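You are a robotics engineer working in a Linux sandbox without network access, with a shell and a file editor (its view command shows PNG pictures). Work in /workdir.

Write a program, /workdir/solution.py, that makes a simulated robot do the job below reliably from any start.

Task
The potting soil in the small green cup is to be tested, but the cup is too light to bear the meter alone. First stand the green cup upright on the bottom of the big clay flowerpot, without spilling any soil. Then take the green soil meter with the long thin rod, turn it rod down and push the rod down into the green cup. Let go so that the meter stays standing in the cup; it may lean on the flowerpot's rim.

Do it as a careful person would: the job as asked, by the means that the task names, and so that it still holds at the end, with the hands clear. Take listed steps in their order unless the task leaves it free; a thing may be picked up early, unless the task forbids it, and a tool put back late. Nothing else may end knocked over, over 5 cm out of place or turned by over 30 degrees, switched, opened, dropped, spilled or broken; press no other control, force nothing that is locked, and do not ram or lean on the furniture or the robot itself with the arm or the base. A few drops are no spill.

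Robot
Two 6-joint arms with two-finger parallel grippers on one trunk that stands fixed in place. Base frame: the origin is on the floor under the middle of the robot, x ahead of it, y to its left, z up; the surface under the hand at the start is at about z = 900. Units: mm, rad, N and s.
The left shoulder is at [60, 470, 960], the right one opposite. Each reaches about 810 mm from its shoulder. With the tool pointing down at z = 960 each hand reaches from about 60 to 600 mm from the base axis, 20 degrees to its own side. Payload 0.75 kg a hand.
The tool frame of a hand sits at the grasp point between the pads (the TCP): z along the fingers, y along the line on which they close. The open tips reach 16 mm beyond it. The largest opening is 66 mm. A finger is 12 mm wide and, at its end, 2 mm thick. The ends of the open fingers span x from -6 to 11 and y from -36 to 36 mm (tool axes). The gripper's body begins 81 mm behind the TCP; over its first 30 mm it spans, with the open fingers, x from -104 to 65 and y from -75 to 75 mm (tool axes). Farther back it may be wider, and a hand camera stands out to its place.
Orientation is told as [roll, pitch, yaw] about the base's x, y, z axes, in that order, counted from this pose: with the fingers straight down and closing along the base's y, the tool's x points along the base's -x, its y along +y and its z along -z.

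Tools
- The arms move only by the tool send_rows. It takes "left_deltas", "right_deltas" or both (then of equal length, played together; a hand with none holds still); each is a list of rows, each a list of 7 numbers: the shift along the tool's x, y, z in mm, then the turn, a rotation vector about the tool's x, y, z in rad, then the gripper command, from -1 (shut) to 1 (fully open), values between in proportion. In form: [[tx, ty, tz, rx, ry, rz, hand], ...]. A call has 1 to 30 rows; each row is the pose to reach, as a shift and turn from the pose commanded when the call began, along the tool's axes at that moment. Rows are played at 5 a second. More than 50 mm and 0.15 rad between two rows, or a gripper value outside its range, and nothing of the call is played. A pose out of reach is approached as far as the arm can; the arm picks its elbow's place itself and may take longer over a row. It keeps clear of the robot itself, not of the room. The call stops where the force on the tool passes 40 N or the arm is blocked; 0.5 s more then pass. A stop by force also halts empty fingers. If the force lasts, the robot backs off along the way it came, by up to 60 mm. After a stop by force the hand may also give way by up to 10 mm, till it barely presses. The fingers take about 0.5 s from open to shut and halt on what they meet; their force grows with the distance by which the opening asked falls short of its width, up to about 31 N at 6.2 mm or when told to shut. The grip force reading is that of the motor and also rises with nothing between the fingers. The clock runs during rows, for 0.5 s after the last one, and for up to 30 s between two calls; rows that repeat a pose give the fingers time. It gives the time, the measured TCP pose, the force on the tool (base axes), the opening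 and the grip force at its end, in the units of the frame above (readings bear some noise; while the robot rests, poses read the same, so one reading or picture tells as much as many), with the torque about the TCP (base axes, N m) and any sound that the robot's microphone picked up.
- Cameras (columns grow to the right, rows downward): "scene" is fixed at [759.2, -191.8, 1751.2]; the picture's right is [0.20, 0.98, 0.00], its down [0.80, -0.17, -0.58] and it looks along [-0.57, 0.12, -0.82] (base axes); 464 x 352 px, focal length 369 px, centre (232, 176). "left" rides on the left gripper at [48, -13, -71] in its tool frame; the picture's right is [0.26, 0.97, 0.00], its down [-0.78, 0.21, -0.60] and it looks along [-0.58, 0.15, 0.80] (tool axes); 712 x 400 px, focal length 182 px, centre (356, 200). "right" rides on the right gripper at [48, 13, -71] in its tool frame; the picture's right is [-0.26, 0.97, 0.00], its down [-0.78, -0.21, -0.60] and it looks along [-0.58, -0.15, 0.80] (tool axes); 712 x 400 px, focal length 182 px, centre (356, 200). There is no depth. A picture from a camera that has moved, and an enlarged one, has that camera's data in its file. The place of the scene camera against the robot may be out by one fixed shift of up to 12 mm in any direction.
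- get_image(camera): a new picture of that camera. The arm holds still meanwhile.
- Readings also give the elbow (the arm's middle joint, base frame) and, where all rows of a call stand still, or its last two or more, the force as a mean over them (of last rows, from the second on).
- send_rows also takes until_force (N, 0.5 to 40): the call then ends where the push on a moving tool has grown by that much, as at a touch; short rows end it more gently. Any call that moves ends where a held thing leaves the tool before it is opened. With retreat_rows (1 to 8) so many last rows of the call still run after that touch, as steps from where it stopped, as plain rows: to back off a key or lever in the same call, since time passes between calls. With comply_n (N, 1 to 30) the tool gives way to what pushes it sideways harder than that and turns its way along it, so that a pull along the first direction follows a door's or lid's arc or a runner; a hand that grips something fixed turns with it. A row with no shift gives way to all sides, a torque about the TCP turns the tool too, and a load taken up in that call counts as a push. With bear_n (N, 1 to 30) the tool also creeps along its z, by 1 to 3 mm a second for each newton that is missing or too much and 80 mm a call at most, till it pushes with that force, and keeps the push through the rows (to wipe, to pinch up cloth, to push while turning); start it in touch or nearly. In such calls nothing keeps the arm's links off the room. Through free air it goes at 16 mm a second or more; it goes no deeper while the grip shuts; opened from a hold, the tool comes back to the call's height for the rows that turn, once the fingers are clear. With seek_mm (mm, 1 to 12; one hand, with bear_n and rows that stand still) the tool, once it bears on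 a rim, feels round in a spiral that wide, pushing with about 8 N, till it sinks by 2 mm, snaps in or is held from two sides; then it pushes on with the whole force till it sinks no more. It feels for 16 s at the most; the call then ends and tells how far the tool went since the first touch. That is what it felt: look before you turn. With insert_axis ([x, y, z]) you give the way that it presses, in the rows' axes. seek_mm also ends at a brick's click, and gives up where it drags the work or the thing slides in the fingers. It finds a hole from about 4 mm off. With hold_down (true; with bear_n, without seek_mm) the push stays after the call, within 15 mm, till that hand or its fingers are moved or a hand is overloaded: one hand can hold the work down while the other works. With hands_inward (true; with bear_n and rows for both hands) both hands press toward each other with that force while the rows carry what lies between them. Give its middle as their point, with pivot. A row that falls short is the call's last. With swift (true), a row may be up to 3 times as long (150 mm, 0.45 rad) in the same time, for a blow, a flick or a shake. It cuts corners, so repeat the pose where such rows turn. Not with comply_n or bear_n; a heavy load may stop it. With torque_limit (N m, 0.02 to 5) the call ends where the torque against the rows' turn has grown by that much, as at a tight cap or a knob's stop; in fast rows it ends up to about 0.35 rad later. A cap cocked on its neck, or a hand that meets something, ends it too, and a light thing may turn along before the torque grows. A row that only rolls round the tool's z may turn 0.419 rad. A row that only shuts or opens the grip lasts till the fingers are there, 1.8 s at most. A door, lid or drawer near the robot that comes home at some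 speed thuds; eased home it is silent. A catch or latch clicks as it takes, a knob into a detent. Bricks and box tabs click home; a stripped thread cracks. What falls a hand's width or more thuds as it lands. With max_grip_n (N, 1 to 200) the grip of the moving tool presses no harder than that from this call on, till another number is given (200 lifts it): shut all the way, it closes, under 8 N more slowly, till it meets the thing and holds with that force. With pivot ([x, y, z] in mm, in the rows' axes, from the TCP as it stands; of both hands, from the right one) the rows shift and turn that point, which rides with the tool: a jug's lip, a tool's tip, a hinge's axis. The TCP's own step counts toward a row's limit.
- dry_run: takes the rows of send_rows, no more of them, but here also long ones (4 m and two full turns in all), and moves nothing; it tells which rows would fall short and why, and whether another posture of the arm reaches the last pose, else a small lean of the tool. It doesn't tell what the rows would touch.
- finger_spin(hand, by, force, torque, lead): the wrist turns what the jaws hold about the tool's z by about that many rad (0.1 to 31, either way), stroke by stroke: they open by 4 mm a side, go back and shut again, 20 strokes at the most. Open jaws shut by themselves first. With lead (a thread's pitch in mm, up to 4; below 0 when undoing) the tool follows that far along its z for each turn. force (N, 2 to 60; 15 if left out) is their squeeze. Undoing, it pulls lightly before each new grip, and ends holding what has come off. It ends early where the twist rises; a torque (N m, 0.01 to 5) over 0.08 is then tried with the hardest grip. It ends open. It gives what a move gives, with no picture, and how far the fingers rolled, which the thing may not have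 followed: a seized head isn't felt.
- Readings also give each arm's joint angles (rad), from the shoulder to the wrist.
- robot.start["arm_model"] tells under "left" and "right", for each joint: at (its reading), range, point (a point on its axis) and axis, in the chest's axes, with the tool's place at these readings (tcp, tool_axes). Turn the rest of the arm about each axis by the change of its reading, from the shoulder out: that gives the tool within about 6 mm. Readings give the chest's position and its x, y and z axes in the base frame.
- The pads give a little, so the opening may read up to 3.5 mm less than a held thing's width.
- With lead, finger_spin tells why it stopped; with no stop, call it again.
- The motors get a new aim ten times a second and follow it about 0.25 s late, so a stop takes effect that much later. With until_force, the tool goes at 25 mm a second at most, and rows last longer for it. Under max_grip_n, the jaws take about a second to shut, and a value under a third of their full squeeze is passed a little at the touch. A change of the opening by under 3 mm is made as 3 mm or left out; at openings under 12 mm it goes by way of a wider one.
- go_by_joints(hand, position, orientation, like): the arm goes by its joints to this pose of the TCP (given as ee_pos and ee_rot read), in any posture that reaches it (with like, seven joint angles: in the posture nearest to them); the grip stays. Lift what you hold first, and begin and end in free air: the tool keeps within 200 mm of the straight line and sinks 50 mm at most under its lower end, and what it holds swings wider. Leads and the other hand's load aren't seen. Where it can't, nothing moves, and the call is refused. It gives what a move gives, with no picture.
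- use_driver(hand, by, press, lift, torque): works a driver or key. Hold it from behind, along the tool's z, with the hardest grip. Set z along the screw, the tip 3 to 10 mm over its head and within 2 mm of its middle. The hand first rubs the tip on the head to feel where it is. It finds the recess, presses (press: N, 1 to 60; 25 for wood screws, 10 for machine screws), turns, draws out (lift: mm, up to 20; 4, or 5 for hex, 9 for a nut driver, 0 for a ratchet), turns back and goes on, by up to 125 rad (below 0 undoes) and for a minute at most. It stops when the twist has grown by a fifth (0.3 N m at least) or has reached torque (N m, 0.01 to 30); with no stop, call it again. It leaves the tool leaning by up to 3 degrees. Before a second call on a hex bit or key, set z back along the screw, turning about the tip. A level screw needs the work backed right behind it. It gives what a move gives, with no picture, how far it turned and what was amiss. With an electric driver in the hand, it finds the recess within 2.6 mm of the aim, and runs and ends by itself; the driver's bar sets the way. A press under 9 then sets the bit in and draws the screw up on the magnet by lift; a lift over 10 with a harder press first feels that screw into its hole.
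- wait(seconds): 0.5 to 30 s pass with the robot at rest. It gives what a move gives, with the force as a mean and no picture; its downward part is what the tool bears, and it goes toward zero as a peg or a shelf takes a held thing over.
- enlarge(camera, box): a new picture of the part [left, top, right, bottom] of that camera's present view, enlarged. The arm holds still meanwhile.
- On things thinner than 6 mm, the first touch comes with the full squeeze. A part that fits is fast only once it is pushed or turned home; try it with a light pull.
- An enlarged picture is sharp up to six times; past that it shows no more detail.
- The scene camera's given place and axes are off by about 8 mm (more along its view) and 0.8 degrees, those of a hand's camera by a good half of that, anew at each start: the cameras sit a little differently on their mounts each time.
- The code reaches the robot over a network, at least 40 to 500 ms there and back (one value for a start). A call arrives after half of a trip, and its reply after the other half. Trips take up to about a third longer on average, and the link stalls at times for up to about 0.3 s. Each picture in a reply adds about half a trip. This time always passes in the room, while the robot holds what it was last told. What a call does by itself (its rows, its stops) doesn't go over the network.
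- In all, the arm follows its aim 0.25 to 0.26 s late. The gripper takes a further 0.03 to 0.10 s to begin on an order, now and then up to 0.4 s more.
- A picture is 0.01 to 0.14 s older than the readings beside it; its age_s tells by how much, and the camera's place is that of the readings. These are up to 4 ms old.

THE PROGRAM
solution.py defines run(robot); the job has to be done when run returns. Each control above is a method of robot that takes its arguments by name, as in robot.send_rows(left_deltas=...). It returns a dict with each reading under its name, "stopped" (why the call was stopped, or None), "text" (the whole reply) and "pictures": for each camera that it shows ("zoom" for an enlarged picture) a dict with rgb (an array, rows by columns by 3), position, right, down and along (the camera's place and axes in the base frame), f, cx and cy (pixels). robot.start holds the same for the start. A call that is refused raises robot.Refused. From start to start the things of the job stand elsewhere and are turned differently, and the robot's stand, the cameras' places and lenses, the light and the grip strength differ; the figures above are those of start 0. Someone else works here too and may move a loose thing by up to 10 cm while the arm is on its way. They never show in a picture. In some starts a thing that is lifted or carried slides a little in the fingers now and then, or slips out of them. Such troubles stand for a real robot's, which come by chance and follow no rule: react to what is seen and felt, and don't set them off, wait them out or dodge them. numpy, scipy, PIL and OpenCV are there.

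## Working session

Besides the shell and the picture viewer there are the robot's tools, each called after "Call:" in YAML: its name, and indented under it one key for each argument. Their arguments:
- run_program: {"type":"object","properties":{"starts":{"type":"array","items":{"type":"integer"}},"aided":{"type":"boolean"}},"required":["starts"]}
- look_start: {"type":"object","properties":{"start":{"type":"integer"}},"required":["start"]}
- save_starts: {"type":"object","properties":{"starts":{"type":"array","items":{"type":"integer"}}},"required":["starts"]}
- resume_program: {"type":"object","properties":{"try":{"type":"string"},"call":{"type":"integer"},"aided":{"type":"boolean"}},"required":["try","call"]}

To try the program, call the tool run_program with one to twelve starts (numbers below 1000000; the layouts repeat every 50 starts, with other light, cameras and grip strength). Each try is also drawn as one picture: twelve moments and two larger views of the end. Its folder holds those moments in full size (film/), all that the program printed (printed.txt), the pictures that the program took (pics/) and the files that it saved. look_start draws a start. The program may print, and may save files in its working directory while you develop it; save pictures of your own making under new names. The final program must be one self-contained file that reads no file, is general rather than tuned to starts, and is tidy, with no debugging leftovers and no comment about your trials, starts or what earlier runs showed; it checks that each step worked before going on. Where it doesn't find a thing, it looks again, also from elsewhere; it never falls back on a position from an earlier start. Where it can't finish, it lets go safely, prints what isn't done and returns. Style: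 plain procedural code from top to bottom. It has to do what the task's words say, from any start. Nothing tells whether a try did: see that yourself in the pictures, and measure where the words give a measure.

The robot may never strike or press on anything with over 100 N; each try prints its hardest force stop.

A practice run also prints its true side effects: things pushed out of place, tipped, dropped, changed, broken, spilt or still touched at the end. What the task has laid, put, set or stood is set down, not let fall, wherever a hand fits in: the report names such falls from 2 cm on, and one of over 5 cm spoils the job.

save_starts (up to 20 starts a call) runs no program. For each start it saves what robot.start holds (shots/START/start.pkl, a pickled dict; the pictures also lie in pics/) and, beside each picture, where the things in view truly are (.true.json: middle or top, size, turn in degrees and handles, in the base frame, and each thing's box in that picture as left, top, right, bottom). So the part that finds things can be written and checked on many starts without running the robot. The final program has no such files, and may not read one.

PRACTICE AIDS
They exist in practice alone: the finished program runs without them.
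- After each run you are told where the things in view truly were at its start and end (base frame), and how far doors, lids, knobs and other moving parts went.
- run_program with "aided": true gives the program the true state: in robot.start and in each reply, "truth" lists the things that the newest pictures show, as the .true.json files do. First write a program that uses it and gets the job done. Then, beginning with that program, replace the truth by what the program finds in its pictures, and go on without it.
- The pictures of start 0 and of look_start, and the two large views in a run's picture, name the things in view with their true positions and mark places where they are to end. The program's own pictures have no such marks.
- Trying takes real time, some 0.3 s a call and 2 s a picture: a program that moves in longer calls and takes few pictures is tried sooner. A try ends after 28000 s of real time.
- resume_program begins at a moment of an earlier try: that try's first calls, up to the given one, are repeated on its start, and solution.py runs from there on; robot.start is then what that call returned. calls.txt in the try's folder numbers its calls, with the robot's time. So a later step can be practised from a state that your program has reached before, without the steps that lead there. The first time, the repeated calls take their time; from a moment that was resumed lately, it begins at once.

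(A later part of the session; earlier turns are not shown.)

View /workdir/dev/m.png

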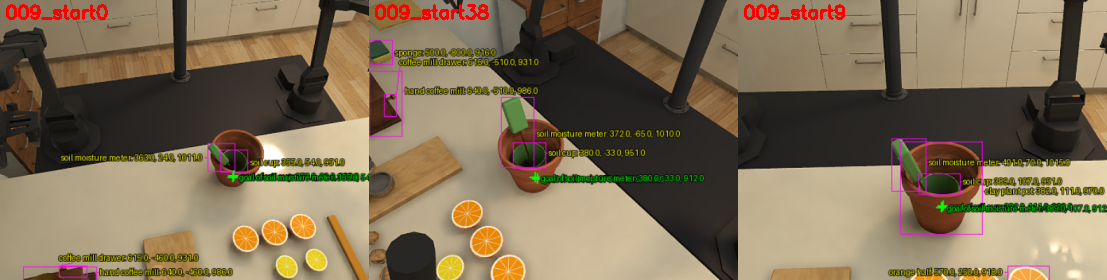

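```bash
cd /workdir; ls; cat build.sh; wc -l src/*.py dev/dbg.py; cat src/a_head.py src/b_see.py
```

```text
build.sh
dev
pics
runs
shots
solution.py
src
start0
#!/bin/bash
cd /workdir; cat src/[a-z]_*.py > solution.py; [ "$1" = final ] || cat dev/dbg.py >> solution.py; python3 -m pyflakes solution.py 2>/dev/null; python3 -c "import ast;ast.parse(open('solution.py').read())"; wc -l solution.py
  150 src/a_head.py
  352 src/b_see.py
  116 src/c_move.py
  228 src/d_plan.py
  326 src/e_steps.py
   65 dev/dbg.py
 1237 total
"""Stand the cup of soil in the flowerpot, then stand the soil meter in the cup.

Lengths are in mm, poses are 4 x 4 matrices. Every picture is used to fit the outlines of the known shapes.
The fits feed one running estimate of where the things are and how far the hands and the cameras lie off
their readings. The moves are planned against that estimate and checked in new pictures.
"""
import cv2
import numpy as np
from scipy.optimize import least_squares
from scipy.spatial.transform import Rotation

HANDS = ("left", "right")
TABLE_Z = 900.0
WORK_AREA = ((190, 610), (-470, 520))
FREE_X = (-80.0, 605.0)
FULL_OPENING, CUP_RELEASE = 66.0, 10.0
PICK_OPENING = {"cup": 30.0, "meter": FULL_OPENING}
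UP = np.array([0.0, 0.0, 1.0])
TOOL_DOWN = np.diag([-1.0, 1.0, -1.0])

# Pot and cup have their origin in the middle of their foot. The meter has it in the middle of its housing,
# with x toward the rod's tip and z out of the display.
POT_HEIGHT, POT_FLOOR, POT_BORE = 140.0, 8.0, 69.5
CUP_HEIGHT, CUP_FLOOR, CUP_FOOT, CUP_RIM = 87.0, 4.0, 32.6, 39.0
WALLS = {"pot": (([8, 104, 112, 140], [45, 62, 67, POT_BORE]), ([0, 104, 107, 140], [50, 69, 76, 77.5])),
         "cup": (([0, CUP_HEIGHT], [CUP_FOOT - 3, CUP_RIM - 3]), ([0, CUP_HEIGHT], [CUP_FOOT, CUP_RIM]))}
HOUSING = np.array([40.0, 22.0, 11.0])
ROD_TIP = 180.0


# ---------------------------------------------------------------- geometry

def unit(v):
    return np.asarray(v, float) / (np.linalg.norm(v) + 1e-12)


def heading(degrees):
    return np.array([np.cos(np.radians(degrees)), np.sin(np.radians(degrees)), 0.0])


def bearing(v):
    return np.degrees(np.arctan2(v[1], v[0]))


def turn(axis, degrees):
    return cv2.Rodrigues(unit(axis) * np.radians(degrees))[0]


def rotation_vector(matrix):
    return Rotation.from_matrix(matrix).as_rotvec()


def angle_between(a, b):
    return np.degrees(np.arccos(np.clip(unit(a) @ unit(b), -1, 1)))


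def pose_of(position=(0, 0, 0), axes=np.eye(3)):
    pose = np.eye(4)
    pose[:3, :3], pose[:3, 3] = axes, position
    return pose


def inverse(pose):
    return pose_of(-pose[:3, :3].T @ pose[:3, 3], pose[:3, :3].T)


def carry(pose, points):
    return np.asarray(points, float) @ pose[:3, :3].T + pose[:3, 3]


def shifted(pose, by):
    return pose_of(pose[:3, 3] + by, pose[:3, :3])


def backed(pose, by):
    return shifted(pose, -by * pose[:3, 2])


def nudged(pose, change):
    """The pose shifted by change[:3] and turned about its own origin by the rotation vector change[3:]."""
    return pose_of(pose[:3, 3] + change[:3], cv2.Rodrigues(np.array(change[3:], float))[0] @ pose[:3, :3])


def difference(start, end):
    return np.r_[end[:3, 3] - start[:3, 3], rotation_vector(end[:3, :3] @ start[:3, :3].T)]


def apart(a, b):
    """Distance and angle in degrees between two poses."""
    change = difference(a, b)
    return np.linalg.norm(change[:3]), np.degrees(np.linalg.norm(change[3:]))


# ---------------------------------------------------------------- shapes

def rings(profile, count=48):
    a = np.linspace(0, 2 * np.pi, count, endpoint=False)
    return np.vstack([np.c_[r * np.cos(a), r * np.sin(a), np.full(count, z)] for r, z in profile])


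def grid(xs, ys, zs):
    return np.array([[x, y, z] for x in xs for y in ys for z in zs], float)


def rounded_box(half, radius):
    ball = rings([(radius * np.cos(a), radius * np.sin(a)) for a in np.radians(np.arange(-90, 91, 18))], 20)
    return np.vstack([ball[(ball * corner >= -1e-6).all(1)] + corner * (half - radius)
                      for corner in grid((-1, 1), (-1, 1), (-1, 1))])


def slab(*sections):
    """Points along the edges of a body given by cross-sections (x from, x to, y from, y to, z)."""
    corners = np.array([[(x0, y0, z), (x1, y0, z), (x1, y1, z), (x0, y1, z)] for x0, x1, y0, y1, z in sections], float)
    starts, ends = np.vstack([*corners, *corners[:-1]]), np.vstack([*np.roll(corners, 1, 1), *corners[1:]])
    return np.vstack([np.linspace(a, b, 2 + int(np.linalg.norm(b - a) / 9))[:-1] for a, b in zip(starts, ends)])


def both(finger, opening):
    return [(finger + [0, opening / 2, 0]) * [1, side, 1] for side in (1, -1)]


def hand_points(opening):
    return np.vstack([*both(FINGER, opening), HAND_BODY])


PADS = np.array([4.0, 0.0, 10.0])
FINGER_END = np.vstack([grid((-0.7, 9.1), (0, 1.5), [16]), grid((-16.4, 14), [4.1], [-30]),
                        grid((-15, 18.7), [20.6], [-30])])
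FINGER = slab((-2, 9, 0, 2, 16), (-18, 19, 4, 21, -30), (-28, 29, 7, 26, -52), (-20, 21, 7, 27, -62),
              (-20, 21, 7, 27, -75))
HAND_BODY = np.vstack([slab((-22, 22, -77, 77, -75), (-30, 30, -77, 77, -104)),
                       slab((42, 65, -24, 24, -71), (20, 65, -24, 24, -95)),
                       slab((-108, -62, -25, 25, -98), (-118, -35, -25, 25, -145)),
                       slab((-42, 25, -32, 32, -88), (-35, 35, -35, 35, -235))])

# A thing's outline is the union of the convex hulls of its parts; its filling is used to search for it.
PARTS = {"pot": [rings([(48.5, 0), (50, 2), (69.5, 106.7)]),
                 rings([(74, 106.7), (76, 109.7), (77.5, 137.4), (77, POT_HEIGHT)])],
         "cup": [rings([(CUP_FOOT, 0), (CUP_RIM, CUP_HEIGHT)]), rings([(CUP_RIM, CUP_HEIGHT)])],
         "meter": [rounded_box(HOUSING, 6.0)]}
FILLING = {"pot": rings([(44, 6), (52, 45), (60, 85), (71, 132), (35, 132)], 12),
           "cup": rings([(28, 4), (31, 42), (34, 82), (15, 82)], 10),
           "meter": grid(np.linspace(-35, 35, 6), (-18, 18), (-3, 9))}
ROD = grid(np.linspace(HOUSING[0] + 8, ROD_TIP, 20), [0], [0])
SURFACE = {"cup": rings(np.linspace((CUP_FOOT, 0), (CUP_RIM, CUP_HEIGHT), 9), 20),
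           "meter": np.vstack([slab((-40, 40, -22, 22, -11), (-40, 40, -22, 22, 11)), ROD])}
TIP_FRAME = pose_of((ROD_TIP, 0, 0), turn((0, 1, 0), -90))
POT_MOUTH = rings([(POT_BORE, POT_HEIGHT)])
COLOUR = {"pot": "clay", "cup": "green", "meter": "green"}
REST_HEIGHT = {"pot": 0.0, "cup": 0.0, "meter": HOUSING[2]}


# ---------------------------------------------------------------- the estimate

BLOCKS = ("scene", "left", "right", "left camera", "right camera", "pot", "cup", "meter")


def block(name):
    return slice(6 * BLOCKS.index(name), 6 * BLOCKS.index(name) + 6)


def variances(mm, degrees):
    return np.diag(np.r_[np.broadcast_to(mm, 3), np.radians(np.broadcast_to(degrees, 3))] ** 2)


def loosen(w, name, mm, degrees):
    w["cov"][block(name), block(name)] += variances(mm, degrees)


def reset(w, name, pose, mm, degrees):
    w["poses"][name] = pose
    w["cov"][block(name), :] = w["cov"][:, block(name)] = 0
    loosen(w, name, mm, degrees)


def read_pose(w, hand):
    axes = Rotation.from_euler("xyz", w["readings"][hand + "_ee_rot"]).as_matrix() @ TOOL_DOWN
    return pose_of(w["readings"][hand + "_ee_pos"], axes)


def hand_pose(w, hand, poses=None):
    """Where the hand truly is: its reading plus its estimated error."""
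    error, read = (poses or w["poses"])[hand], w["read"][hand]
    return pose_of(read[:3, 3] + error[:3, 3], error[:3, :3] @ read[:3, :3])


def thing_pose(w, name, poses=None):
    """A held thing is kept in the frame of its hand, any other in the base frame."""
    pose, hand = (poses or w["poses"])[name], w["holder"].get(name)
    return hand_pose(w, hand, poses) @ pose if hand else pose


def camera_pose(w, camera, poses=None):
    poses = poses or w["poses"]
    return poses["scene"] if camera == "scene" else hand_pose(w, camera, poses) @ poses[camera + " camera"]


def take_readings(w, reply):
    """Keep the newest readings. A hand's error changes with its posture, so a move makes it less certain."""
    w["readings"].update({key: value for key, value in reply.items() if key.startswith(HANDS)})
    for hand in HANDS:
        read = read_pose(w, hand)
        mm, degrees = apart(w["read"].get(hand, read), read)
        loosen(w, hand, np.sqrt(0.03 * mm + 0.1 * degrees), np.sqrt(0.002 * mm + 0.02 * degrees))
        w["read"][hand] = read
    return reply


def new_world(robot):
    w = {"robot": robot, "readings": {}, "read": {}, "poses": {}, "cov": np.zeros((6 * len(BLOCKS),) * 2),
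         "holder": {}, "seen": set(), "light": {}, "opening": dict.fromkeys(HANDS, FULL_OPENING)}
    take_readings(w, robot.start)
    for camera, picture in robot.start["pictures"].items():
        told = pose_of(picture["position"], np.c_[picture["right"], picture["down"], picture["along"]])
        told[:3, :3] = Rotation.from_matrix(told[:3, :3]).as_matrix()
        w["light"][camera] = table_colour(picture["rgb"])
        if camera == "scene":
            reset(w, "scene", told, 10, 0.7)
        else:
            reset(w, camera, np.eye(4), 5, 2.5)
            reset(w, camera + " camera", inverse(w["read"][camera]) @ told, 5, 0.4)
    for name in PARTS:
        reset(w, name, pose_of(), 1000, 90)
    return w


# ---------------------------------------------------------------- pictures

def chroma(rgb):
    smooth = cv2.GaussianBlur(rgb.astype(np.float32), (0, 0), 0.8) + 4
    return smooth, np.log(smooth[..., 1] / smooth[..., 0]), np.log(smooth[..., 1] / smooth[..., 2])


def table_colour(rgb):
    """Colour cast and brightness of the pale worktop, against which all colours are judged."""
    smooth, over_red, over_blue = chroma(rgb)
    bright = smooth[..., 1] > 0.65 * np.percentile(smooth[..., 1], 90)
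    pale = bright & (smooth.max(2) < 252) & (abs(over_red + 0.07) < 0.15) & (abs(over_blue - 0.18) < 0.18)
    pale = pale if pale.sum() > 500 else bright
    return np.median(over_red[pale]), np.median(over_blue[pale]), np.percentile(smooth[..., 1][bright], 60)


def make_view(w, camera, picture):
    """A picture with its colour masks."""
    smooth, over_red, over_blue = chroma(picture["rgb"])
    red_cast, blue_cast, brightness = w["light"][camera]
    over_red, over_blue = over_red - red_cast, over_blue - blue_cast
    red, green, blue = np.moveaxis(smooth, 2, 0)
    view = {"camera": camera, "rgb": picture["rgb"], "f": picture["f"], "centre": (picture["cx"], picture["cy"]),
            "green": (over_red > 0.05) & (over_blue > 0.08) & (over_red + over_blue / 2 > 0.2) & (green > blue + 6),
            "clay": (over_red < -0.34) & (over_blue > 0.05) & (over_blue < 0.85) & (red > green + 14),
            "pale": (abs(over_red) < 0.11) & (abs(over_blue) < 0.22) & (green > 0.4 * brightness)}
    view["dark"] = (smooth.max(2) < 0.52 * brightness) & ~view["green"] & (over_red > -0.25)
    around = cv2.morphologyEx(blue, cv2.MORPH_CLOSE, np.ones((15, 15), np.uint8))
    view["rod"] = (blue < 0.75 * around) & (over_red < -0.12)
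    view["fingers"] = np.zeros_like(view["dark"])
    if camera != "scene":
        fingers = both(FINGER, w["readings"][camera + "_grip_width"])
        shape = drawn(view, [carry(inverse(w["poses"][camera + " camera"]), finger) for finger in fingers])
        view["fingers"] = grown(shape, 15) & ~view["green"] & ~view["pale"] & (over_red > -0.34)
    return view


def project(view, points):
    """Pixel places of points given in the camera's frame."""
    return view["f"] * points[..., :2] / np.maximum(points[..., 2:], 5.0) + view["centre"]


def drawn(view, parts):
    """The mask that convex parts, given in the camera's frame, cover."""
    mask = np.zeros(view["rgb"].shape[:2], np.uint8)
    for part in parts:
        pixels = np.clip(project(view, part) - 0.5, -9000, 9000)
        cv2.fillConvexPoly(mask, cv2.convexHull(np.round(pixels).astype(np.int32)), 1)
    return mask > 0


def grown(mask, size):
    return cv2.dilate(mask.astype(np.uint8), np.ones((size, size), np.uint8)) > 0


def in_view(w, view, name, parts, poses=None):
    """Parts of a thing in the camera's frame."""
    seen_from = inverse(camera_pose(w, view["camera"], poses)) @ thing_pose(w, name, poses)
    return [carry(seen_from, part) for part in parts]


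def sample(image, pixels, outside=0):
    at = np.floor(pixels).astype(int)
    inside = (at >= 0).all(-1) & (at < image.shape[1::-1]).all(-1)
    return np.where(inside, image[at[..., 1] * inside, at[..., 0] * inside], outside)


def edge_points(view, colour, hiding):
    """Sub-pixel border points of a colour and their normals, without those that border on a hiding colour."""
    mask = cv2.morphologyEx(view[colour].astype(np.uint8), cv2.MORPH_OPEN, np.ones((3, 3), np.uint8))
    borders = [b for b in cv2.findContours(mask, cv2.RETR_EXTERNAL, cv2.CHAIN_APPROX_NONE)[0] if len(b) > 20]
    at = np.vstack([b[:, 0] for b in borders] + [np.zeros((0, 2), int)])
    at = at[(at > 3).all(1) & (at < np.array(mask.shape[::-1]) - 4).all(1)]
    if not len(at):
        return np.zeros((0, 2)), np.zeros((0, 2))
    filled = cv2.drawContours(np.zeros(mask.shape, np.float32), borders, -1, 1, -1)
    down, right = np.gradient(cv2.GaussianBlur(filled, (0, 0), 2.0))
    normals = -np.c_[right[at[:, 1], at[:, 0]], down[at[:, 1], at[:, 0]]]
    normals /= np.linalg.norm(normals, axis=1, keepdims=True) + 1e-9
    steps = np.arange(-2.5, 3.6, 0.5)
    across = (at[:, None] + steps[:, None] * normals[:, None]).astype(np.float32)
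    colours = cv2.remap(view["rgb"].astype(np.float32), across[..., 0], across[..., 1], cv2.INTER_LINEAR)
    contrast = colours[:, :1] - colours[:, -1:]
    share = np.clip(((colours - colours[:, -1:]) * contrast).sum(2) / ((contrast ** 2).sum(2) + 1e-6), 0, 1)
    points = at + 0.5 + (steps[0] + 0.5 * (share.sum(1) - 0.5))[:, None] * normals
    keep = np.linalg.norm(contrast[:, 0], axis=1) > 15
    for other in hiding:
        keep &= sample(view[other], points + 4 * normals) == 0
    return points[keep], normals[keep]


def outline_distance(view, parts, points, inner=False):
    """How far pixels lie outside the outline of some convex parts, the outline's normal there, and the blend of
    the parts' corners that makes the outline there. With inner, a part's outline also counts within another part."""
    each, pixels, first = np.arange(len(points)), project(view, np.vstack(parts)), 0
    distances, normals, blends = [], [], np.zeros((len(parts), len(points), len(pixels)))
    for part, blend in zip(parts, blends):
        hull = first + cv2.convexHull(pixels[first:first + len(part)].astype(np.float32), returnPoints=False)[:, 0]
        corners, first = pixels[hull], first + len(part)
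        sides = np.roll(corners, -1, 0) - corners
        lengths = np.linalg.norm(sides, axis=1) + 1e-9
        outward = sides[:, ::-1] * [1, -1] / lengths[:, None]
        beyond = points @ outward.T - (corners * outward).sum(1)
        side = beyond.argmax(1)
        share = np.clip(((points - corners[side]) * sides[side]).sum(1) / lengths[side] ** 2, 0, 1)
        blend[each, hull[side]], blend[each, np.roll(hull, -1)[side]] = 1 - share, share
        distances.append(beyond[each, side])
        normals.append(outward[side])
    nearest = np.argmin(np.abs(distances) if inner else distances, 0)
    return np.array(distances)[nearest, each], np.array(normals)[nearest, each], blends[nearest, each]


def fit_outline(w, view, names, parts_at, edges, gate, blur):
    """One iterated Kalman update of the named blocks, which lays an outline on the edge points near it.

    Nothing is stored: the result holds the new poses and covariance and tells how well they fit.
    """
    prior = np.linalg.inv(w["cov"])
    columns = np.concatenate([np.arange(len(prior))[block(name)] for name in names])
    change, inner = np.zeros(len(prior)), "cup" in names
    pixels = project(view, np.vstack(parts_at(w["poses"])))
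    about = ((edges[0] > pixels.min(0) - 2 * gate) & (edges[0] < pixels.max(0) + 2 * gate)).all(1)
    points, normals = edges[0][about], edges[1][about]

    def changed(by, which):
        return {**w["poses"], **{name: nudged(w["poses"][name], by[block(name)]) for name in which}}

    for width in np.r_[np.geomspace(gate, 4 * blur, 9), 4 * blur, 4 * blur]:
        parts = parts_at(changed(change, names))
        gaps, outward, blends = outline_distance(view, parts, points, inner)
        near = np.flatnonzero((abs(gaps) < width) & ((outward * normals).sum(1) > 0.7))
        if len(near) < 15:
            return None
        pixels, slopes = project(view, np.vstack(parts)), np.zeros((len(near), len(prior)))
        for column in columns:
            moved = project(view, np.vstack(parts_at(changed(change + 1e-4 * np.eye(len(prior))[column], names))))
            slopes[:, column] = (blends[near] @ (pixels - moved) * outward[near]).sum(1) / 1e-4
        noise = max(blur, width / 8) ** 2 * max(1, len(near) / 25)
        weighted = slopes.T / (noise * (1 + (3 * gaps[near] / width) ** 2))
        information = prior + weighted @ slopes
        change = change - np.linalg.solve(information, weighted @ gaps[near] + prior @ change)
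    poses, cov = changed(change, BLOCKS), np.linalg.inv(information)
    gaps, outward, _ = outline_distance(view, parts_at(poses), points, inner)
    facing = (outward * normals).sum(1) > 0.7
    hits = np.sum(facing & (abs(gaps) < 2.5 * blur))
    return {"poses": poses, "cov": (cov + cov.T) / 2, "surprise": change @ prior @ change, "hits": hits,
            "agreement": hits / max(1, np.sum(facing & (abs(gaps) < 14 * blur)))}


def calibrate_camera(w, view):
    """Find where a hand's camera truly sits, from the outline of the open fingers."""
    mount = view["camera"] + " camera"
    fingers = both(FINGER_END, w["readings"][view["camera"] + "_grip_width"])
    points, normals = edge_points(view, "dark", [])
    tips = project(view, carry(inverse(w["poses"][mount]), [finger[:4].mean(0) for finger in fingers]))
    near = np.linalg.norm(points[:, None] - tips, axis=2).min(1) < 0.45 * np.linalg.norm(tips[0] - tips[1])
    fit = fit_outline(w, view, [mount], lambda poses: [carry(inverse(poses[mount]), f) for f in fingers],
                      (points[near], normals[near]), 30, 0.4)
    if fit is None or fit["hits"] < 120 or fit["agreement"] < 0.7:
        return False
    w.update(poses=fit["poses"], cov=fit["cov"])
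    return True


def hidden(view, name):
    """The pixels where something else may stand in front of the thing."""
    return view["dark"] | view["green" if name == "pot" else "clay"]


def search(w, view, name):
    """The place on the worktop where the thing would best explain the picture, or None."""
    to_camera = inverse(camera_pose(w, view["camera"]))
    wanted = view[COLOUR[name]].copy()
    if name == "meter" and "cup" in w["seen"]:
        wanted &= ~grown(drawn(view, in_view(w, view, "cup", PARTS["cup"])), 7)
    worth = np.where(wanted, 1.0, np.where(hidden(view, name), 0.0, -0.6))
    places = grid(np.arange(*WORK_AREA[0], 6), np.arange(*WORK_AREA[1], 6), [TABLE_Z + REST_HEIGHT[name]])
    places = places[sample(grown(wanted, 31), project(view, carry(to_camera, places + FILLING[name].mean(0)))) > 0]
    rod = cv2.GaussianBlur(grown(view["rod"], 5).astype(np.float32), (0, 0), 1.5)
    best, best_score = None, 0.0
    for yaw in range(0, 360, 4) if name == "meter" else [0]:
        axes = turn(UP, yaw)
        inner = carry(to_camera, places[:, None] + FILLING[name] @ axes.T)
        score = (sample(worth, project(view, inner)) / np.maximum(inner[..., 2], 30) ** 2).mean(1)
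        if name == "meter":
            score *= 0.2 + sample(rod, project(view, carry(to_camera, places[:, None] + ROD @ axes.T))).mean(1)
        if len(score) and score.max() > best_score:
            best, best_score = pose_of(places[score.argmax()], axes), score.max()
    return best


def fit_thing(w, view, name, gate):
    """Fit a thing near where it is expected. The fit, or None if the picture doesn't bear it out."""
    names = {name, view["camera"], w["holder"].get(name)} - {None}
    scale = view["f"] / max(in_view(w, view, name, PARTS[name])[0][:, 2].mean(), 40)
    points, normals = edge_points(view, COLOUR[name], ["fingers", "green"] if name == "pot" else ["fingers"])
    if name != "pot" and "pot" in w["seen"] and len(points):
        pot = in_view(w, view, "pot", PARTS["pot"] + [POT_MOUTH])
        clear = abs(outline_distance(view, pot, points, True)[0]) > 1 + 2 * scale
        points, normals = points[clear], normals[clear]
    other = {"cup": "meter", "meter": "cup"}.get(name)
    if other in w["seen"] and in_view(w, view, other, PARTS[other])[0][:, 2].min() > 20:
        clear = sample(grown(drawn(view, in_view(w, view, other, PARTS[other])), 5), points) == 0
        points, normals = points[clear], normals[clear]
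    fit = fit_outline(w, view, names, lambda poses: in_view(w, view, name, PARTS[name], poses), (points, normals),
                      max(gate * scale, 4), max(0.4, 0.35 * scale))
    if fit is None:
        return None
    shape = drawn(view, in_view(w, view, name, PARTS[name], fit["poses"]))
    fit["cover"] = np.sum(shape & view[COLOUR[name]]) / max(1, np.sum(shape & ~hidden(view, name)))
    good = fit["hits"] > max(30, 50 * scale) and fit["agreement"] > 0.6 and fit["cover"] > 0.55 and fit["surprise"] < 25
    return fit if good else None


def track(w, view, name, gate=20):
    """Update the estimate if the thing shows about where it is expected."""
    fit = fit_thing(w, view, name, gate) if name in w["seen"] else None
    if fit:
        w.update(poses=fit["poses"], cov=fit["cov"])
    return bool(fit)


def supposing(w):
    """A copy of the estimate to try something on."""
    return {**w, "poses": dict(w["poses"]), "cov": w["cov"].copy(), "holder": dict(w["holder"]), "seen": set(w["seen"])}


def try_at(w, view, name, pose, mm, degrees, gate=14):
    """Adopt a new place for a thing that isn't held if the picture bears it out."""
    trial = supposing(w)
    trial["holder"][name] = None
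    trial["seen"].add(name)
    reset(trial, name, pose, mm, degrees)
    if not track(trial, view, name, gate):
        return False
    w.update(trial)
    return True


def locate(w, view, name):
    """Update the estimate of a thing on the worktop, which may have been moved since it was last seen."""
    loosen(w, name, (0.7, 0.7, 0), (0, 0, 0.5 * (name == "meter")))
    if track(w, view, name):
        return True
    place = search(w, view, name)
    return place is not None and try_at(w, view, name, place, (30, 30, 0.3), (0.1, 0.1, 0.1 + 15 * (name == "meter")))


def allow_turn(w, name, about, mm, degrees):
    """Loosen a thing for shifts and for turns about a point, all in the frame in which it is kept."""
    lever = np.eye(6)
    lever[:3, 3:] = np.cross(np.eye(3), w["poses"][name][:3, 3] - about).T
    w["cov"][block(name), block(name)] += lever @ variances(mm, degrees) @ lever.T


def gripped(name, pose):
    """Whether the pads are on a thing that has this pose in the hand."""
    pads = carry(inverse(pose), PADS)
    if name == "cup":
        return pads[2] < CUP_HEIGHT + 6 and abs(np.hypot(*pads[:2]) - CUP_RIM) < 10
    return (abs(pads) < HOUSING + 8).all()


def in_fingers(w, view, name):
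    """Update where a thing sits in the fingers: as before, slid a little or swung round. False if it isn't there."""
    best, most = None, 0
    for mm, degrees, gate, weight in ((0.3, 0.3, 2, 1.0), ((4, 0.5, 4), (1, 3, 1), 15, 0.85),
                                      ((8, 1, 8), (3, 20, 3), 30, 0.75)):
        trial = supposing(w)
        allow_turn(trial, name, PADS, mm, degrees)
        fit = fit_thing(trial, view, name, gate)
        if fit and gripped(name, fit["poses"][name]) and weight * fit["hits"] > most:
            best, most = fit, weight * fit["hits"]
    if best:
        w.update(poses=best["poses"], cov=best["cov"])
    return bool(best)
```

```bash
cd /workdir; cat src/c_move.py src/d_plan.py
```

```text
# ---------------------------------------------------------------- looking

def hand_view(w, hand):
    return make_view(w, hand, w["robot"].get_image(camera=hand)["pictures"][hand])


def scene_view(w, around=None, radius=170):
    """The whole picture of the scene camera, or an enlarged part around a point."""
    if around is not None:
        whole = w["robot"].start["pictures"]["scene"]
        size = np.array(whole["rgb"].shape[1::-1])
        point = carry(inverse(w["poses"]["scene"]), around)
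        half = size * min(0.5, radius * whole["f"] / max(point[2], 100) / size[1])
        middle = np.clip(whole["f"] * point[:2] / max(point[2], 100) + (whole["cx"], whole["cy"]), half, size - half)
        if half[0] < 0.45 * size[0]:
            box = [int(round(v)) for v in (*(middle - half), *(middle + half))]
            return make_view(w, "scene", w["robot"].enlarge(camera="scene", box=box)["pictures"]["zoom"])
    return make_view(w, "scene", w["robot"].get_image(camera="scene")["pictures"]["scene"])


# ---------------------------------------------------------------- the arms

LINK_TO_TOOL = np.array([[0.0, 0, 1], [0, 1, 0], [-1, 0, 0]])


def arm_of(w, hand):
    """The shoulder's place and the lengths of upper arm, forearm and hand."""
    if hand + " arm" not in w:
        start = w["robot"].start
        model = start["arm_model"][hand]
        chain = np.array([model["point"][1], model["point"][3], model["point"][5], model["tcp"]])
        w[hand + " arm"] = (chain[0] + start["chest position"], *np.linalg.norm(np.diff(chain, axis=0), axis=1))
    return w[hand + " arm"]


def joints_of(w, hand, pose):
    """Elbow-up joint angles in degrees: swing, upper arm's rise, elbow's bend and the wrist's roll, bend, roll.
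    Also how many mm the arm is short of being stretched out."""
    shoulder, upper, fore, tool = arm_of(w, hand)
    wrist = pose[:3, 3] - tool * pose[:3, 2] - shoulder
    span = np.linalg.norm(wrist)
    bend = np.arccos(np.clip((span ** 2 - upper ** 2 - fore ** 2) / (2 * upper * fore), -1, 1))
    rise = np.arcsin(wrist[2] / span) + np.arctan2(fore * np.sin(bend), upper + fore * np.cos(bend))
    swing = bearing(wrist)
    m = (turn(UP, swing) @ turn((0, 1, 0), np.degrees(bend - rise))).T @ pose[:3, :3] @ LINK_TO_TOOL.T
    wrist_angles = np.arctan2(m[1, 0], -m[2, 0]), np.arccos(np.clip(m[0, 0], -1, 1)), np.arctan2(m[0, 1], m[0, 2])
    return np.r_[swing, np.degrees([rise, bend, *wrist_angles])], upper + fore - span


def pose_at(w, hand, joints):
    shoulder, upper, fore, tool = arm_of(w, hand)
    along, across = (1, 0, 0), (0, 1, 0)
    upper_axes = turn(UP, joints[0]) @ turn(across, -joints[1])
    fore_axes = upper_axes @ turn(across, joints[2])
    axes = fore_axes @ turn(along, joints[3]) @ turn(across, joints[4]) @ turn(along, joints[5])
    return pose_of(shoulder + upper * upper_axes[:, 0] + fore * fore_axes[:, 0] + tool * axes[:, 0],
                   axes @ LINK_TO_TOOL)


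def as_read(w, hand, pose):
    """What the readings will be when the hand truly has this pose."""
    error = w["poses"][hand]
    return pose_of(pose[:3, 3] - error[:3, 3], error[:3, :3].T @ pose[:3, :3])


def as_true(w, hand, read):
    error = w["poses"][hand]
    return pose_of(read[:3, 3] + error[:3, 3], error[:3, :3] @ read[:3, :3])


def slack(w, hand, pose):
    """How far the pose is from the nearest limit of the arm, in mm or degrees; below 0 it is out of reach."""
    (swing, rise, bend, roll, wrist, twist), stretch = joints_of(w, hand, as_read(w, hand, pose))
    return min(stretch - 4, 100 - abs(swing), rise - 11, 140 - bend, 172 - abs(roll), wrist - 12, 123 - wrist,
               172 - abs(twist))


def play(w, hand, waypoints, speed=100, **options):
    """Move through true poses, starting and ending gently. Returns why the move was stopped, or None."""
    path = [w["read"][hand]] + [as_read(w, hand, pose) for pose in waypoints]
    legs = [difference(a, b) for a, b in zip(path, path[1:])]
    rows_needed = [max(np.linalg.norm(leg[:3]) * 5 / speed, np.linalg.norm(leg[3:]) / min(0.1, speed / 900), 1e-6)
                   for leg in legs]
    marks = np.r_[0, np.cumsum(rows_needed)]
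    count = int(np.ceil(marks[-1])) + (2 if marks[-1] > 2 else 0)
    pace = np.minimum(3, np.minimum(np.arange(1, count + 1), np.arange(count, 0, -1)))
    targets = []
    for mark in marks[-1] * np.cumsum(pace) / pace.sum():
        k = min(np.searchsorted(marks, mark, side="right") - 1, len(legs) - 1)
        targets.append(nudged(path[k], legs[k] * (mark - marks[k]) / rows_needed[k]))
    origin, grip = path[0], 2 * w["opening"][hand] / FULL_OPENING - 1
    for chunk in np.array_split(np.array(targets), 1 + (count - 1) // 30):
        rows = [[*difference(np.eye(4), inverse(origin) @ target).tolist(), grip] for target in chunk]
        stopped = take_readings(w, w["robot"].send_rows(**{hand + "_deltas": rows}, **options))["stopped"]
        if stopped:
            return stopped
        origin = chunk[-1]
    return None


def settle(w, hand, pose):
    """The soft joints come to rest off their aim: correct a few times. Returns the distance that is left."""
    for _ in range(3):
        mm, degrees = apart(hand_pose(w, hand), pose)
        if mm < 2.5 and degrees < 2.5 or mm > 25 or play(w, hand, [pose]):
            break
    return apart(hand_pose(w, hand), pose)[0]


def set_fingers(w, hand, opening):
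    w["opening"][hand] = opening
    rows = [[0, 0, 0, 0, 0, 0, 2 * opening / FULL_OPENING - 1]] * 3
    take_readings(w, w["robot"].send_rows(**{hand + "_deltas": rows}))
    return w["readings"][hand + "_grip_width"]


# ---------------------------------------------------------------- planning

def standing(w):
    return [name for name in PARTS if name in w["seen"] and not w["holder"].get(name)]


def hand_and_load(w, hand):
    """Points on the hand and on what it holds, in the hand's frame."""
    load = [carry(w["poses"][name], SURFACE[name]) for name in SURFACE if w["holder"].get(name) == hand]
    return np.vstack([hand_points(w["opening"][hand]), *load])


def room(w, points, names):
    """Each point's distance from the nearest of the named things; below 0 within a wall."""
    gaps = [np.full(len(points), 200.0)]
    for name in names:
        local = carry(inverse(w["poses"][name]), points)
        if name == "meter":
            gaps.append(np.linalg.norm(np.maximum(abs(local) - HOUSING, 0), axis=1))
            gaps.append(np.linalg.norm(local - np.clip(local, 0, (ROD_TIP, 0, 0)), axis=1) - 2)
        else:
            inside, outside = WALLS[name]
            radius, z, height = np.hypot(local[:, 0], local[:, 1]), local[:, 2], outside[0][-1]
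            sideways = np.maximum(np.interp(z, *inside) - radius, radius - np.interp(z, *outside))
            gaps.append(np.where(z > height, np.hypot(np.maximum(sideways, 0), z - height), sideways))
    return np.min(gaps, 0)


def headroom(w, points):
    """How high points are above the worktop, with each thing on it taken as a steep hill."""
    gaps = [points[..., 2] - TABLE_Z - 30, points[..., 0] - FREE_X[0], FREE_X[1] - points[..., 0]]
    for name in standing(w):
        hull = carry(w["poses"][name], np.vstack(PARTS[name]))
        middle = hull[:, :2].mean(0)
        beyond = np.linalg.norm(points[..., :2] - middle, axis=-1) - np.linalg.norm(hull[:, :2] - middle, axis=1).max()
        gaps.append(points[..., 2] - hull[:, 2].max() + 3 * np.maximum(beyond, 0))
    return np.min(gaps, 0)


def route(w, hand, goal):
    """Poses through free air to the goal: a line in joint angles, bowed so that it keeps clear. None if blocked."""
    body, with_cup = hand_and_load(w, hand)[::2], w["holder"].get("cup") == hand
    first, last = (joints_of(w, hand, as_read(w, hand, pose))[0] for pose in (hand_pose(w, hand), goal))
    t = np.linspace(0, 1, 17)[:, None]

    def poses(bow):
        line = first + t * (last - first) + 6 * t * (1 - t) * ((1 - t) * bow[:6] + t * bow[6:])
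        return [as_true(w, hand, pose_at(w, hand, joints)) for joints in line]

    def margins(bow):
        path = poses(bow)
        tilts = [angle_between(pose[:3, :3] @ w["poses"]["cup"][:3, 2], UP) * with_cup for pose in path]
        return np.c_[headroom(w, np.array([carry(pose, body) for pose in path])).min(1),
                     [3 * slack(w, hand, pose) for pose in path], 3 * (45 - np.array(tilts))]

    bow = least_squares(lambda b: np.r_[np.maximum(0, [35, 15, 20] - margins(b)[1:-1]).ravel(), 0.4 * b],
                        np.zeros(12), x_scale=10.0, ftol=0.01, max_nfev=25).x
    left = margins(bow)
    return poses(bow)[1:] if (left.min(0) > np.minimum(np.minimum(left[0], left[-1]) - 8, [10, 0, 0])).all() else None


def eased(w, hand, foot, grip, body, walls, firmness):
    """A held thing's pose near foot and as high that keeps off the walls and in reach, and the margin that is left.
    The hand's pose (grip) and the points (body) are given in its frame. Firmness holds against shifts and turns."""
    def pose(p):
        return nudged(foot, np.r_[p[:2], 0, np.radians(p[2:])])

    def margins(p):
        return room(w, carry(pose(p), body), walls), slack(w, hand, pose(p) @ grip)

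    def faults(p):
        gaps, reach = margins(p)
        return np.r_[6 * np.exp(-gaps / 6), 3 * max(0, 4 - reach), 0.15 * max(0, 25 - reach), np.multiply(firmness, p)]

    best = least_squares(faults, np.zeros(5), bounds=(-12, 12), x_scale=3.0, ftol=1e-3, max_nfev=25).x
    gaps, reach = margins(best)
    return pose(best), min(gaps.min(), 2 * reach + 4)


def way_up(w, hand, foot, grip, body, walls):
    """Poses of a held thing from foot to above the pot, each eased off the walls, and the least margin on the way."""
    way, least = [foot], np.inf
    while way[-1][2, 3] < TABLE_Z + POT_HEIGHT + 20:
        step = (10 + 0.05 * (way[-1][2, 3] - foot[2, 3])) / max(way[-1][2, 2], 0.5)
        pose, margin = eased(w, hand, shifted(way[-1], step * way[-1][:3, 2]), grip, body, walls, (.3, .3, .4, .4, .4))
        way, least = way + [pose], min(least, margin)
    return way, least


def cup_grasp(hand, azimuth):
    """The hand's pose in the cup's frame when it pinches the wall at this azimuth, its camera over the opening."""
    outward = heading(azimuth)
    closing = outward if hand == "left" else -outward
    axes = turn(np.cross(UP, outward), 3) @ np.c_[np.cross(UP, closing), closing, -UP]
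    return pose_of(outward * (CUP_RIM - 1.5) + UP * (CUP_HEIGHT - 7) - 4 * axes[:, 0], axes)


def meter_grasp(pitch, roll=0, along=0, flip=0):
    """The hand's pose in the meter's frame when it takes the housing by its sides, its camera looking at the tip."""
    axes = turn((1, 0, 0), roll) @ turn(UP, flip) @ turn((0, 1, 0), -pitch) @ TOOL_DOWN
    lowest = (np.vstack(both(FINGER_END, 52)) @ axes[2]).min()
    pads = axes @ PADS
    return pose_of((along - pads[0], -pads[1], 3 - HOUSING[2] - lowest), axes)


def cup_plan(w, hand, grip):
    """The hand's way from the cup's place on the pot's floor up to a height of the cup's foot, and its margin."""
    grip = pose_of(axes=turn(UP, -bearing(grip[:3, 3]))) @ grip
    body = np.vstack([carry(grip, hand_points(CUP_RELEASE)), SURFACE["cup"] * [0.92, 0.92, 1]])
    floor = w["poses"]["pot"][:3, 3] + POT_FLOOR * UP
    toward_arm = bearing(arm_of(w, hand)[0] - floor)
    foot = pose_of(floor - 5 * heading(toward_arm), turn(UP, toward_arm))
    foot, margin = eased(w, hand, foot, grip, body, ["pot"], (.5, .5, 4, 4, .2))
    way, least = way_up(w, hand, foot, grip, body, ["pot"])
    return [pose @ grip for pose in way], min(margin, least)


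def leaning(tip, toward, lean):
    """The frame of the rod's tip when the meter stands there, faces that way and leans that way."""
    return pose_of(tip, turn(UP, toward) @ turn((0, 1, 0), lean))


def withdrawn(pose, toward):
    return shifted(pose, 90 * heading(toward) + 50 * UP)


def cup_offset(w, toward):
    return (w["poses"]["cup"][:3, 3] - w["poses"]["pot"][:3, 3]) @ heading(toward)


def meter_facing(w, hand, grip):
    """The way that the meter should face and lean: one that suits the arm, and best where the cup is near the rim."""
    grip = inverse(TIP_FRAME) @ grip
    tip, points = carry(w["poses"]["cup"], (0, 0, CUP_FLOOR)), hand_points(FULL_OPENING)

    def worth(toward):
        leant = leaning(tip, toward, 22) @ grip
        poses = [leaning(tip, toward, 8) @ grip, leant, withdrawn(leant, toward)]
        margin = min(*[slack(w, hand, pose) for pose in poses], headroom(w, carry(poses[-1], points)).min())
        return min(margin, 18 + 0.1 * margin) + 0.8 * cup_offset(w, toward)

    return max(range(0, 360, 8), key=worth)


def meter_plan(w, hand, grip, toward):
    """The hand's way from the meter's place in the cup up to a height of the rod's tip, and its margin."""
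    grip = inverse(TIP_FRAME) @ grip
    body = np.vstack([carry(grip, hand_points(FULL_OPENING)), carry(inverse(TIP_FRAME), SURFACE["meter"])])
    # The tip goes so far back that the leaning rod passes the cup's rim and the flowerpot bears the meter.
    ahead = np.clip(1.9 * cup_offset(w, toward) - 8, -8, 5)
    foot = leaning(carry(w["poses"]["cup"], (0, 0, CUP_FLOOR)) + ahead * heading(toward), toward, 10)
    foot, margin = eased(w, hand, foot, grip, body, ["pot", "cup"], (2, 2, .6, .6, .3))
    way, least = way_up(w, hand, foot, grip, body, ["pot", "cup"])
    return [pose @ grip for pose in way], min(margin, least)


def entry_plan(w, hand, name, grip, toward=None):
    if name == "cup":
        return cup_plan(w, hand, grip)
    return meter_plan(w, hand, grip, meter_facing(w, hand, grip) if toward is None else toward)


def grasp_margin(w, hand, pose, opening, others):
    """What is left of reach and room when the hand goes to a grasp along its fingers."""
    poses = [pose, backed(pose, 45), shifted(pose, 35 * UP)]
    points = np.vstack([carry(p, hand_points(opening)[::2]) for p in poses])
    return min(*[slack(w, hand, p) for p in poses], room(w, points, others).min() - 3, FREE_X[1] - points[:, 0].max(),
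               3 * (points[:, 2].min() - TABLE_Z + 6))


def grasps(hand, name, final):
    """Grasps in the thing's frame, each with a price. Only final ones serve to put the meter in the cup."""
    if name == "cup":
        return [(cup_grasp(hand, azimuth), 0) for azimuth in range(0, 360, 15)]
    return [(meter_grasp(pitch, roll, along, flip), 0.2 * abs(pitch - 25 * final) + 0.6 * abs(roll) + 0.2 * abs(along))
            for pitch in ((25, 35, 15, 5) if final else (0, 15, -15, 30, -30)) for roll in (0, 6, -6, 12, -12)
            for along in (0, -15, 15) for flip in ((0,) if final else (0, 180))]


def best_grasp(w, hand, name, pose, final):
    """The best grasp of the thing at this pose, or None if there is none with room and reach."""
    others = [other for other in standing(w) if other != name]
    best, best_worth = None, -np.inf
    for grasp, price in grasps(hand, name, final):
        margin = grasp_margin(w, hand, pose @ grasp, PICK_OPENING[name], others)
        worth = min(margin, 12 + 0.1 * margin) - price
        if margin > 1 and worth > best_worth:
            best, best_worth = grasp, worth
    return best


def usual_grasp(w, hand, name, pose):
    if name == "cup":
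        return cup_grasp(hand, bearing(carry(inverse(pose), arm_of(w, hand)[0])))
    return meter_grasp(25)


def free_spots(w, name):
    """Poses of a thing on parts of the worktop that are seen to be bare."""
    view = scene_view(w)
    bare = view["pale"] | grown(drawn(view, in_view(w, view, name, PARTS[name])), 5) & (name in standing(w))
    bare = cv2.morphologyEx(bare.astype(np.uint8), cv2.MORPH_CLOSE, np.ones((4, 4), np.uint8))
    under = rings([(25, 0), (55, 0)], 16) if name == "cup" else grid(np.linspace(-55, 190, 12), (-35, 0, 35), [-11])
    others = [other for other in standing(w) if other != name]
    spots = [pose_of(place, turn(UP, yaw))
             for place in grid(range(290, 480, 25), range(-330, 400, 30), [TABLE_Z + REST_HEIGHT[name]])
             for yaw in range(0, 360, 30)]
    return [spot for spot in spots
            if sample(bare, project(view, carry(inverse(w["poses"]["scene"]) @ spot, under))).mean() > 0.95
            and room(w, carry(spot, SURFACE[name]), others).min() > 20]


def best_spot(w, hand, name, spots, next_hand):
    """The spot where the hand can set down what it holds and from which next_hand can best go on."""
    grip, others = inverse(w["poses"][name]), standing(w)
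    here = hand_pose(w, hand)

    def worth(spot):
        now = grasp_margin(w, hand, spot @ grip, PICK_OPENING[name], others)
        if now < 1:
            return -np.inf
        then = grasp_margin(w, next_hand, spot @ usual_grasp(w, next_hand, name, spot), PICK_OPENING[name], others)
        return min(now, then, 14) - 0.01 * sum(apart(here, spot @ grip))

    worths = [worth(spot) for spot in spots]
    return spots[np.argmax(worths)] if max(worths, default=-np.inf) > -np.inf else None
```

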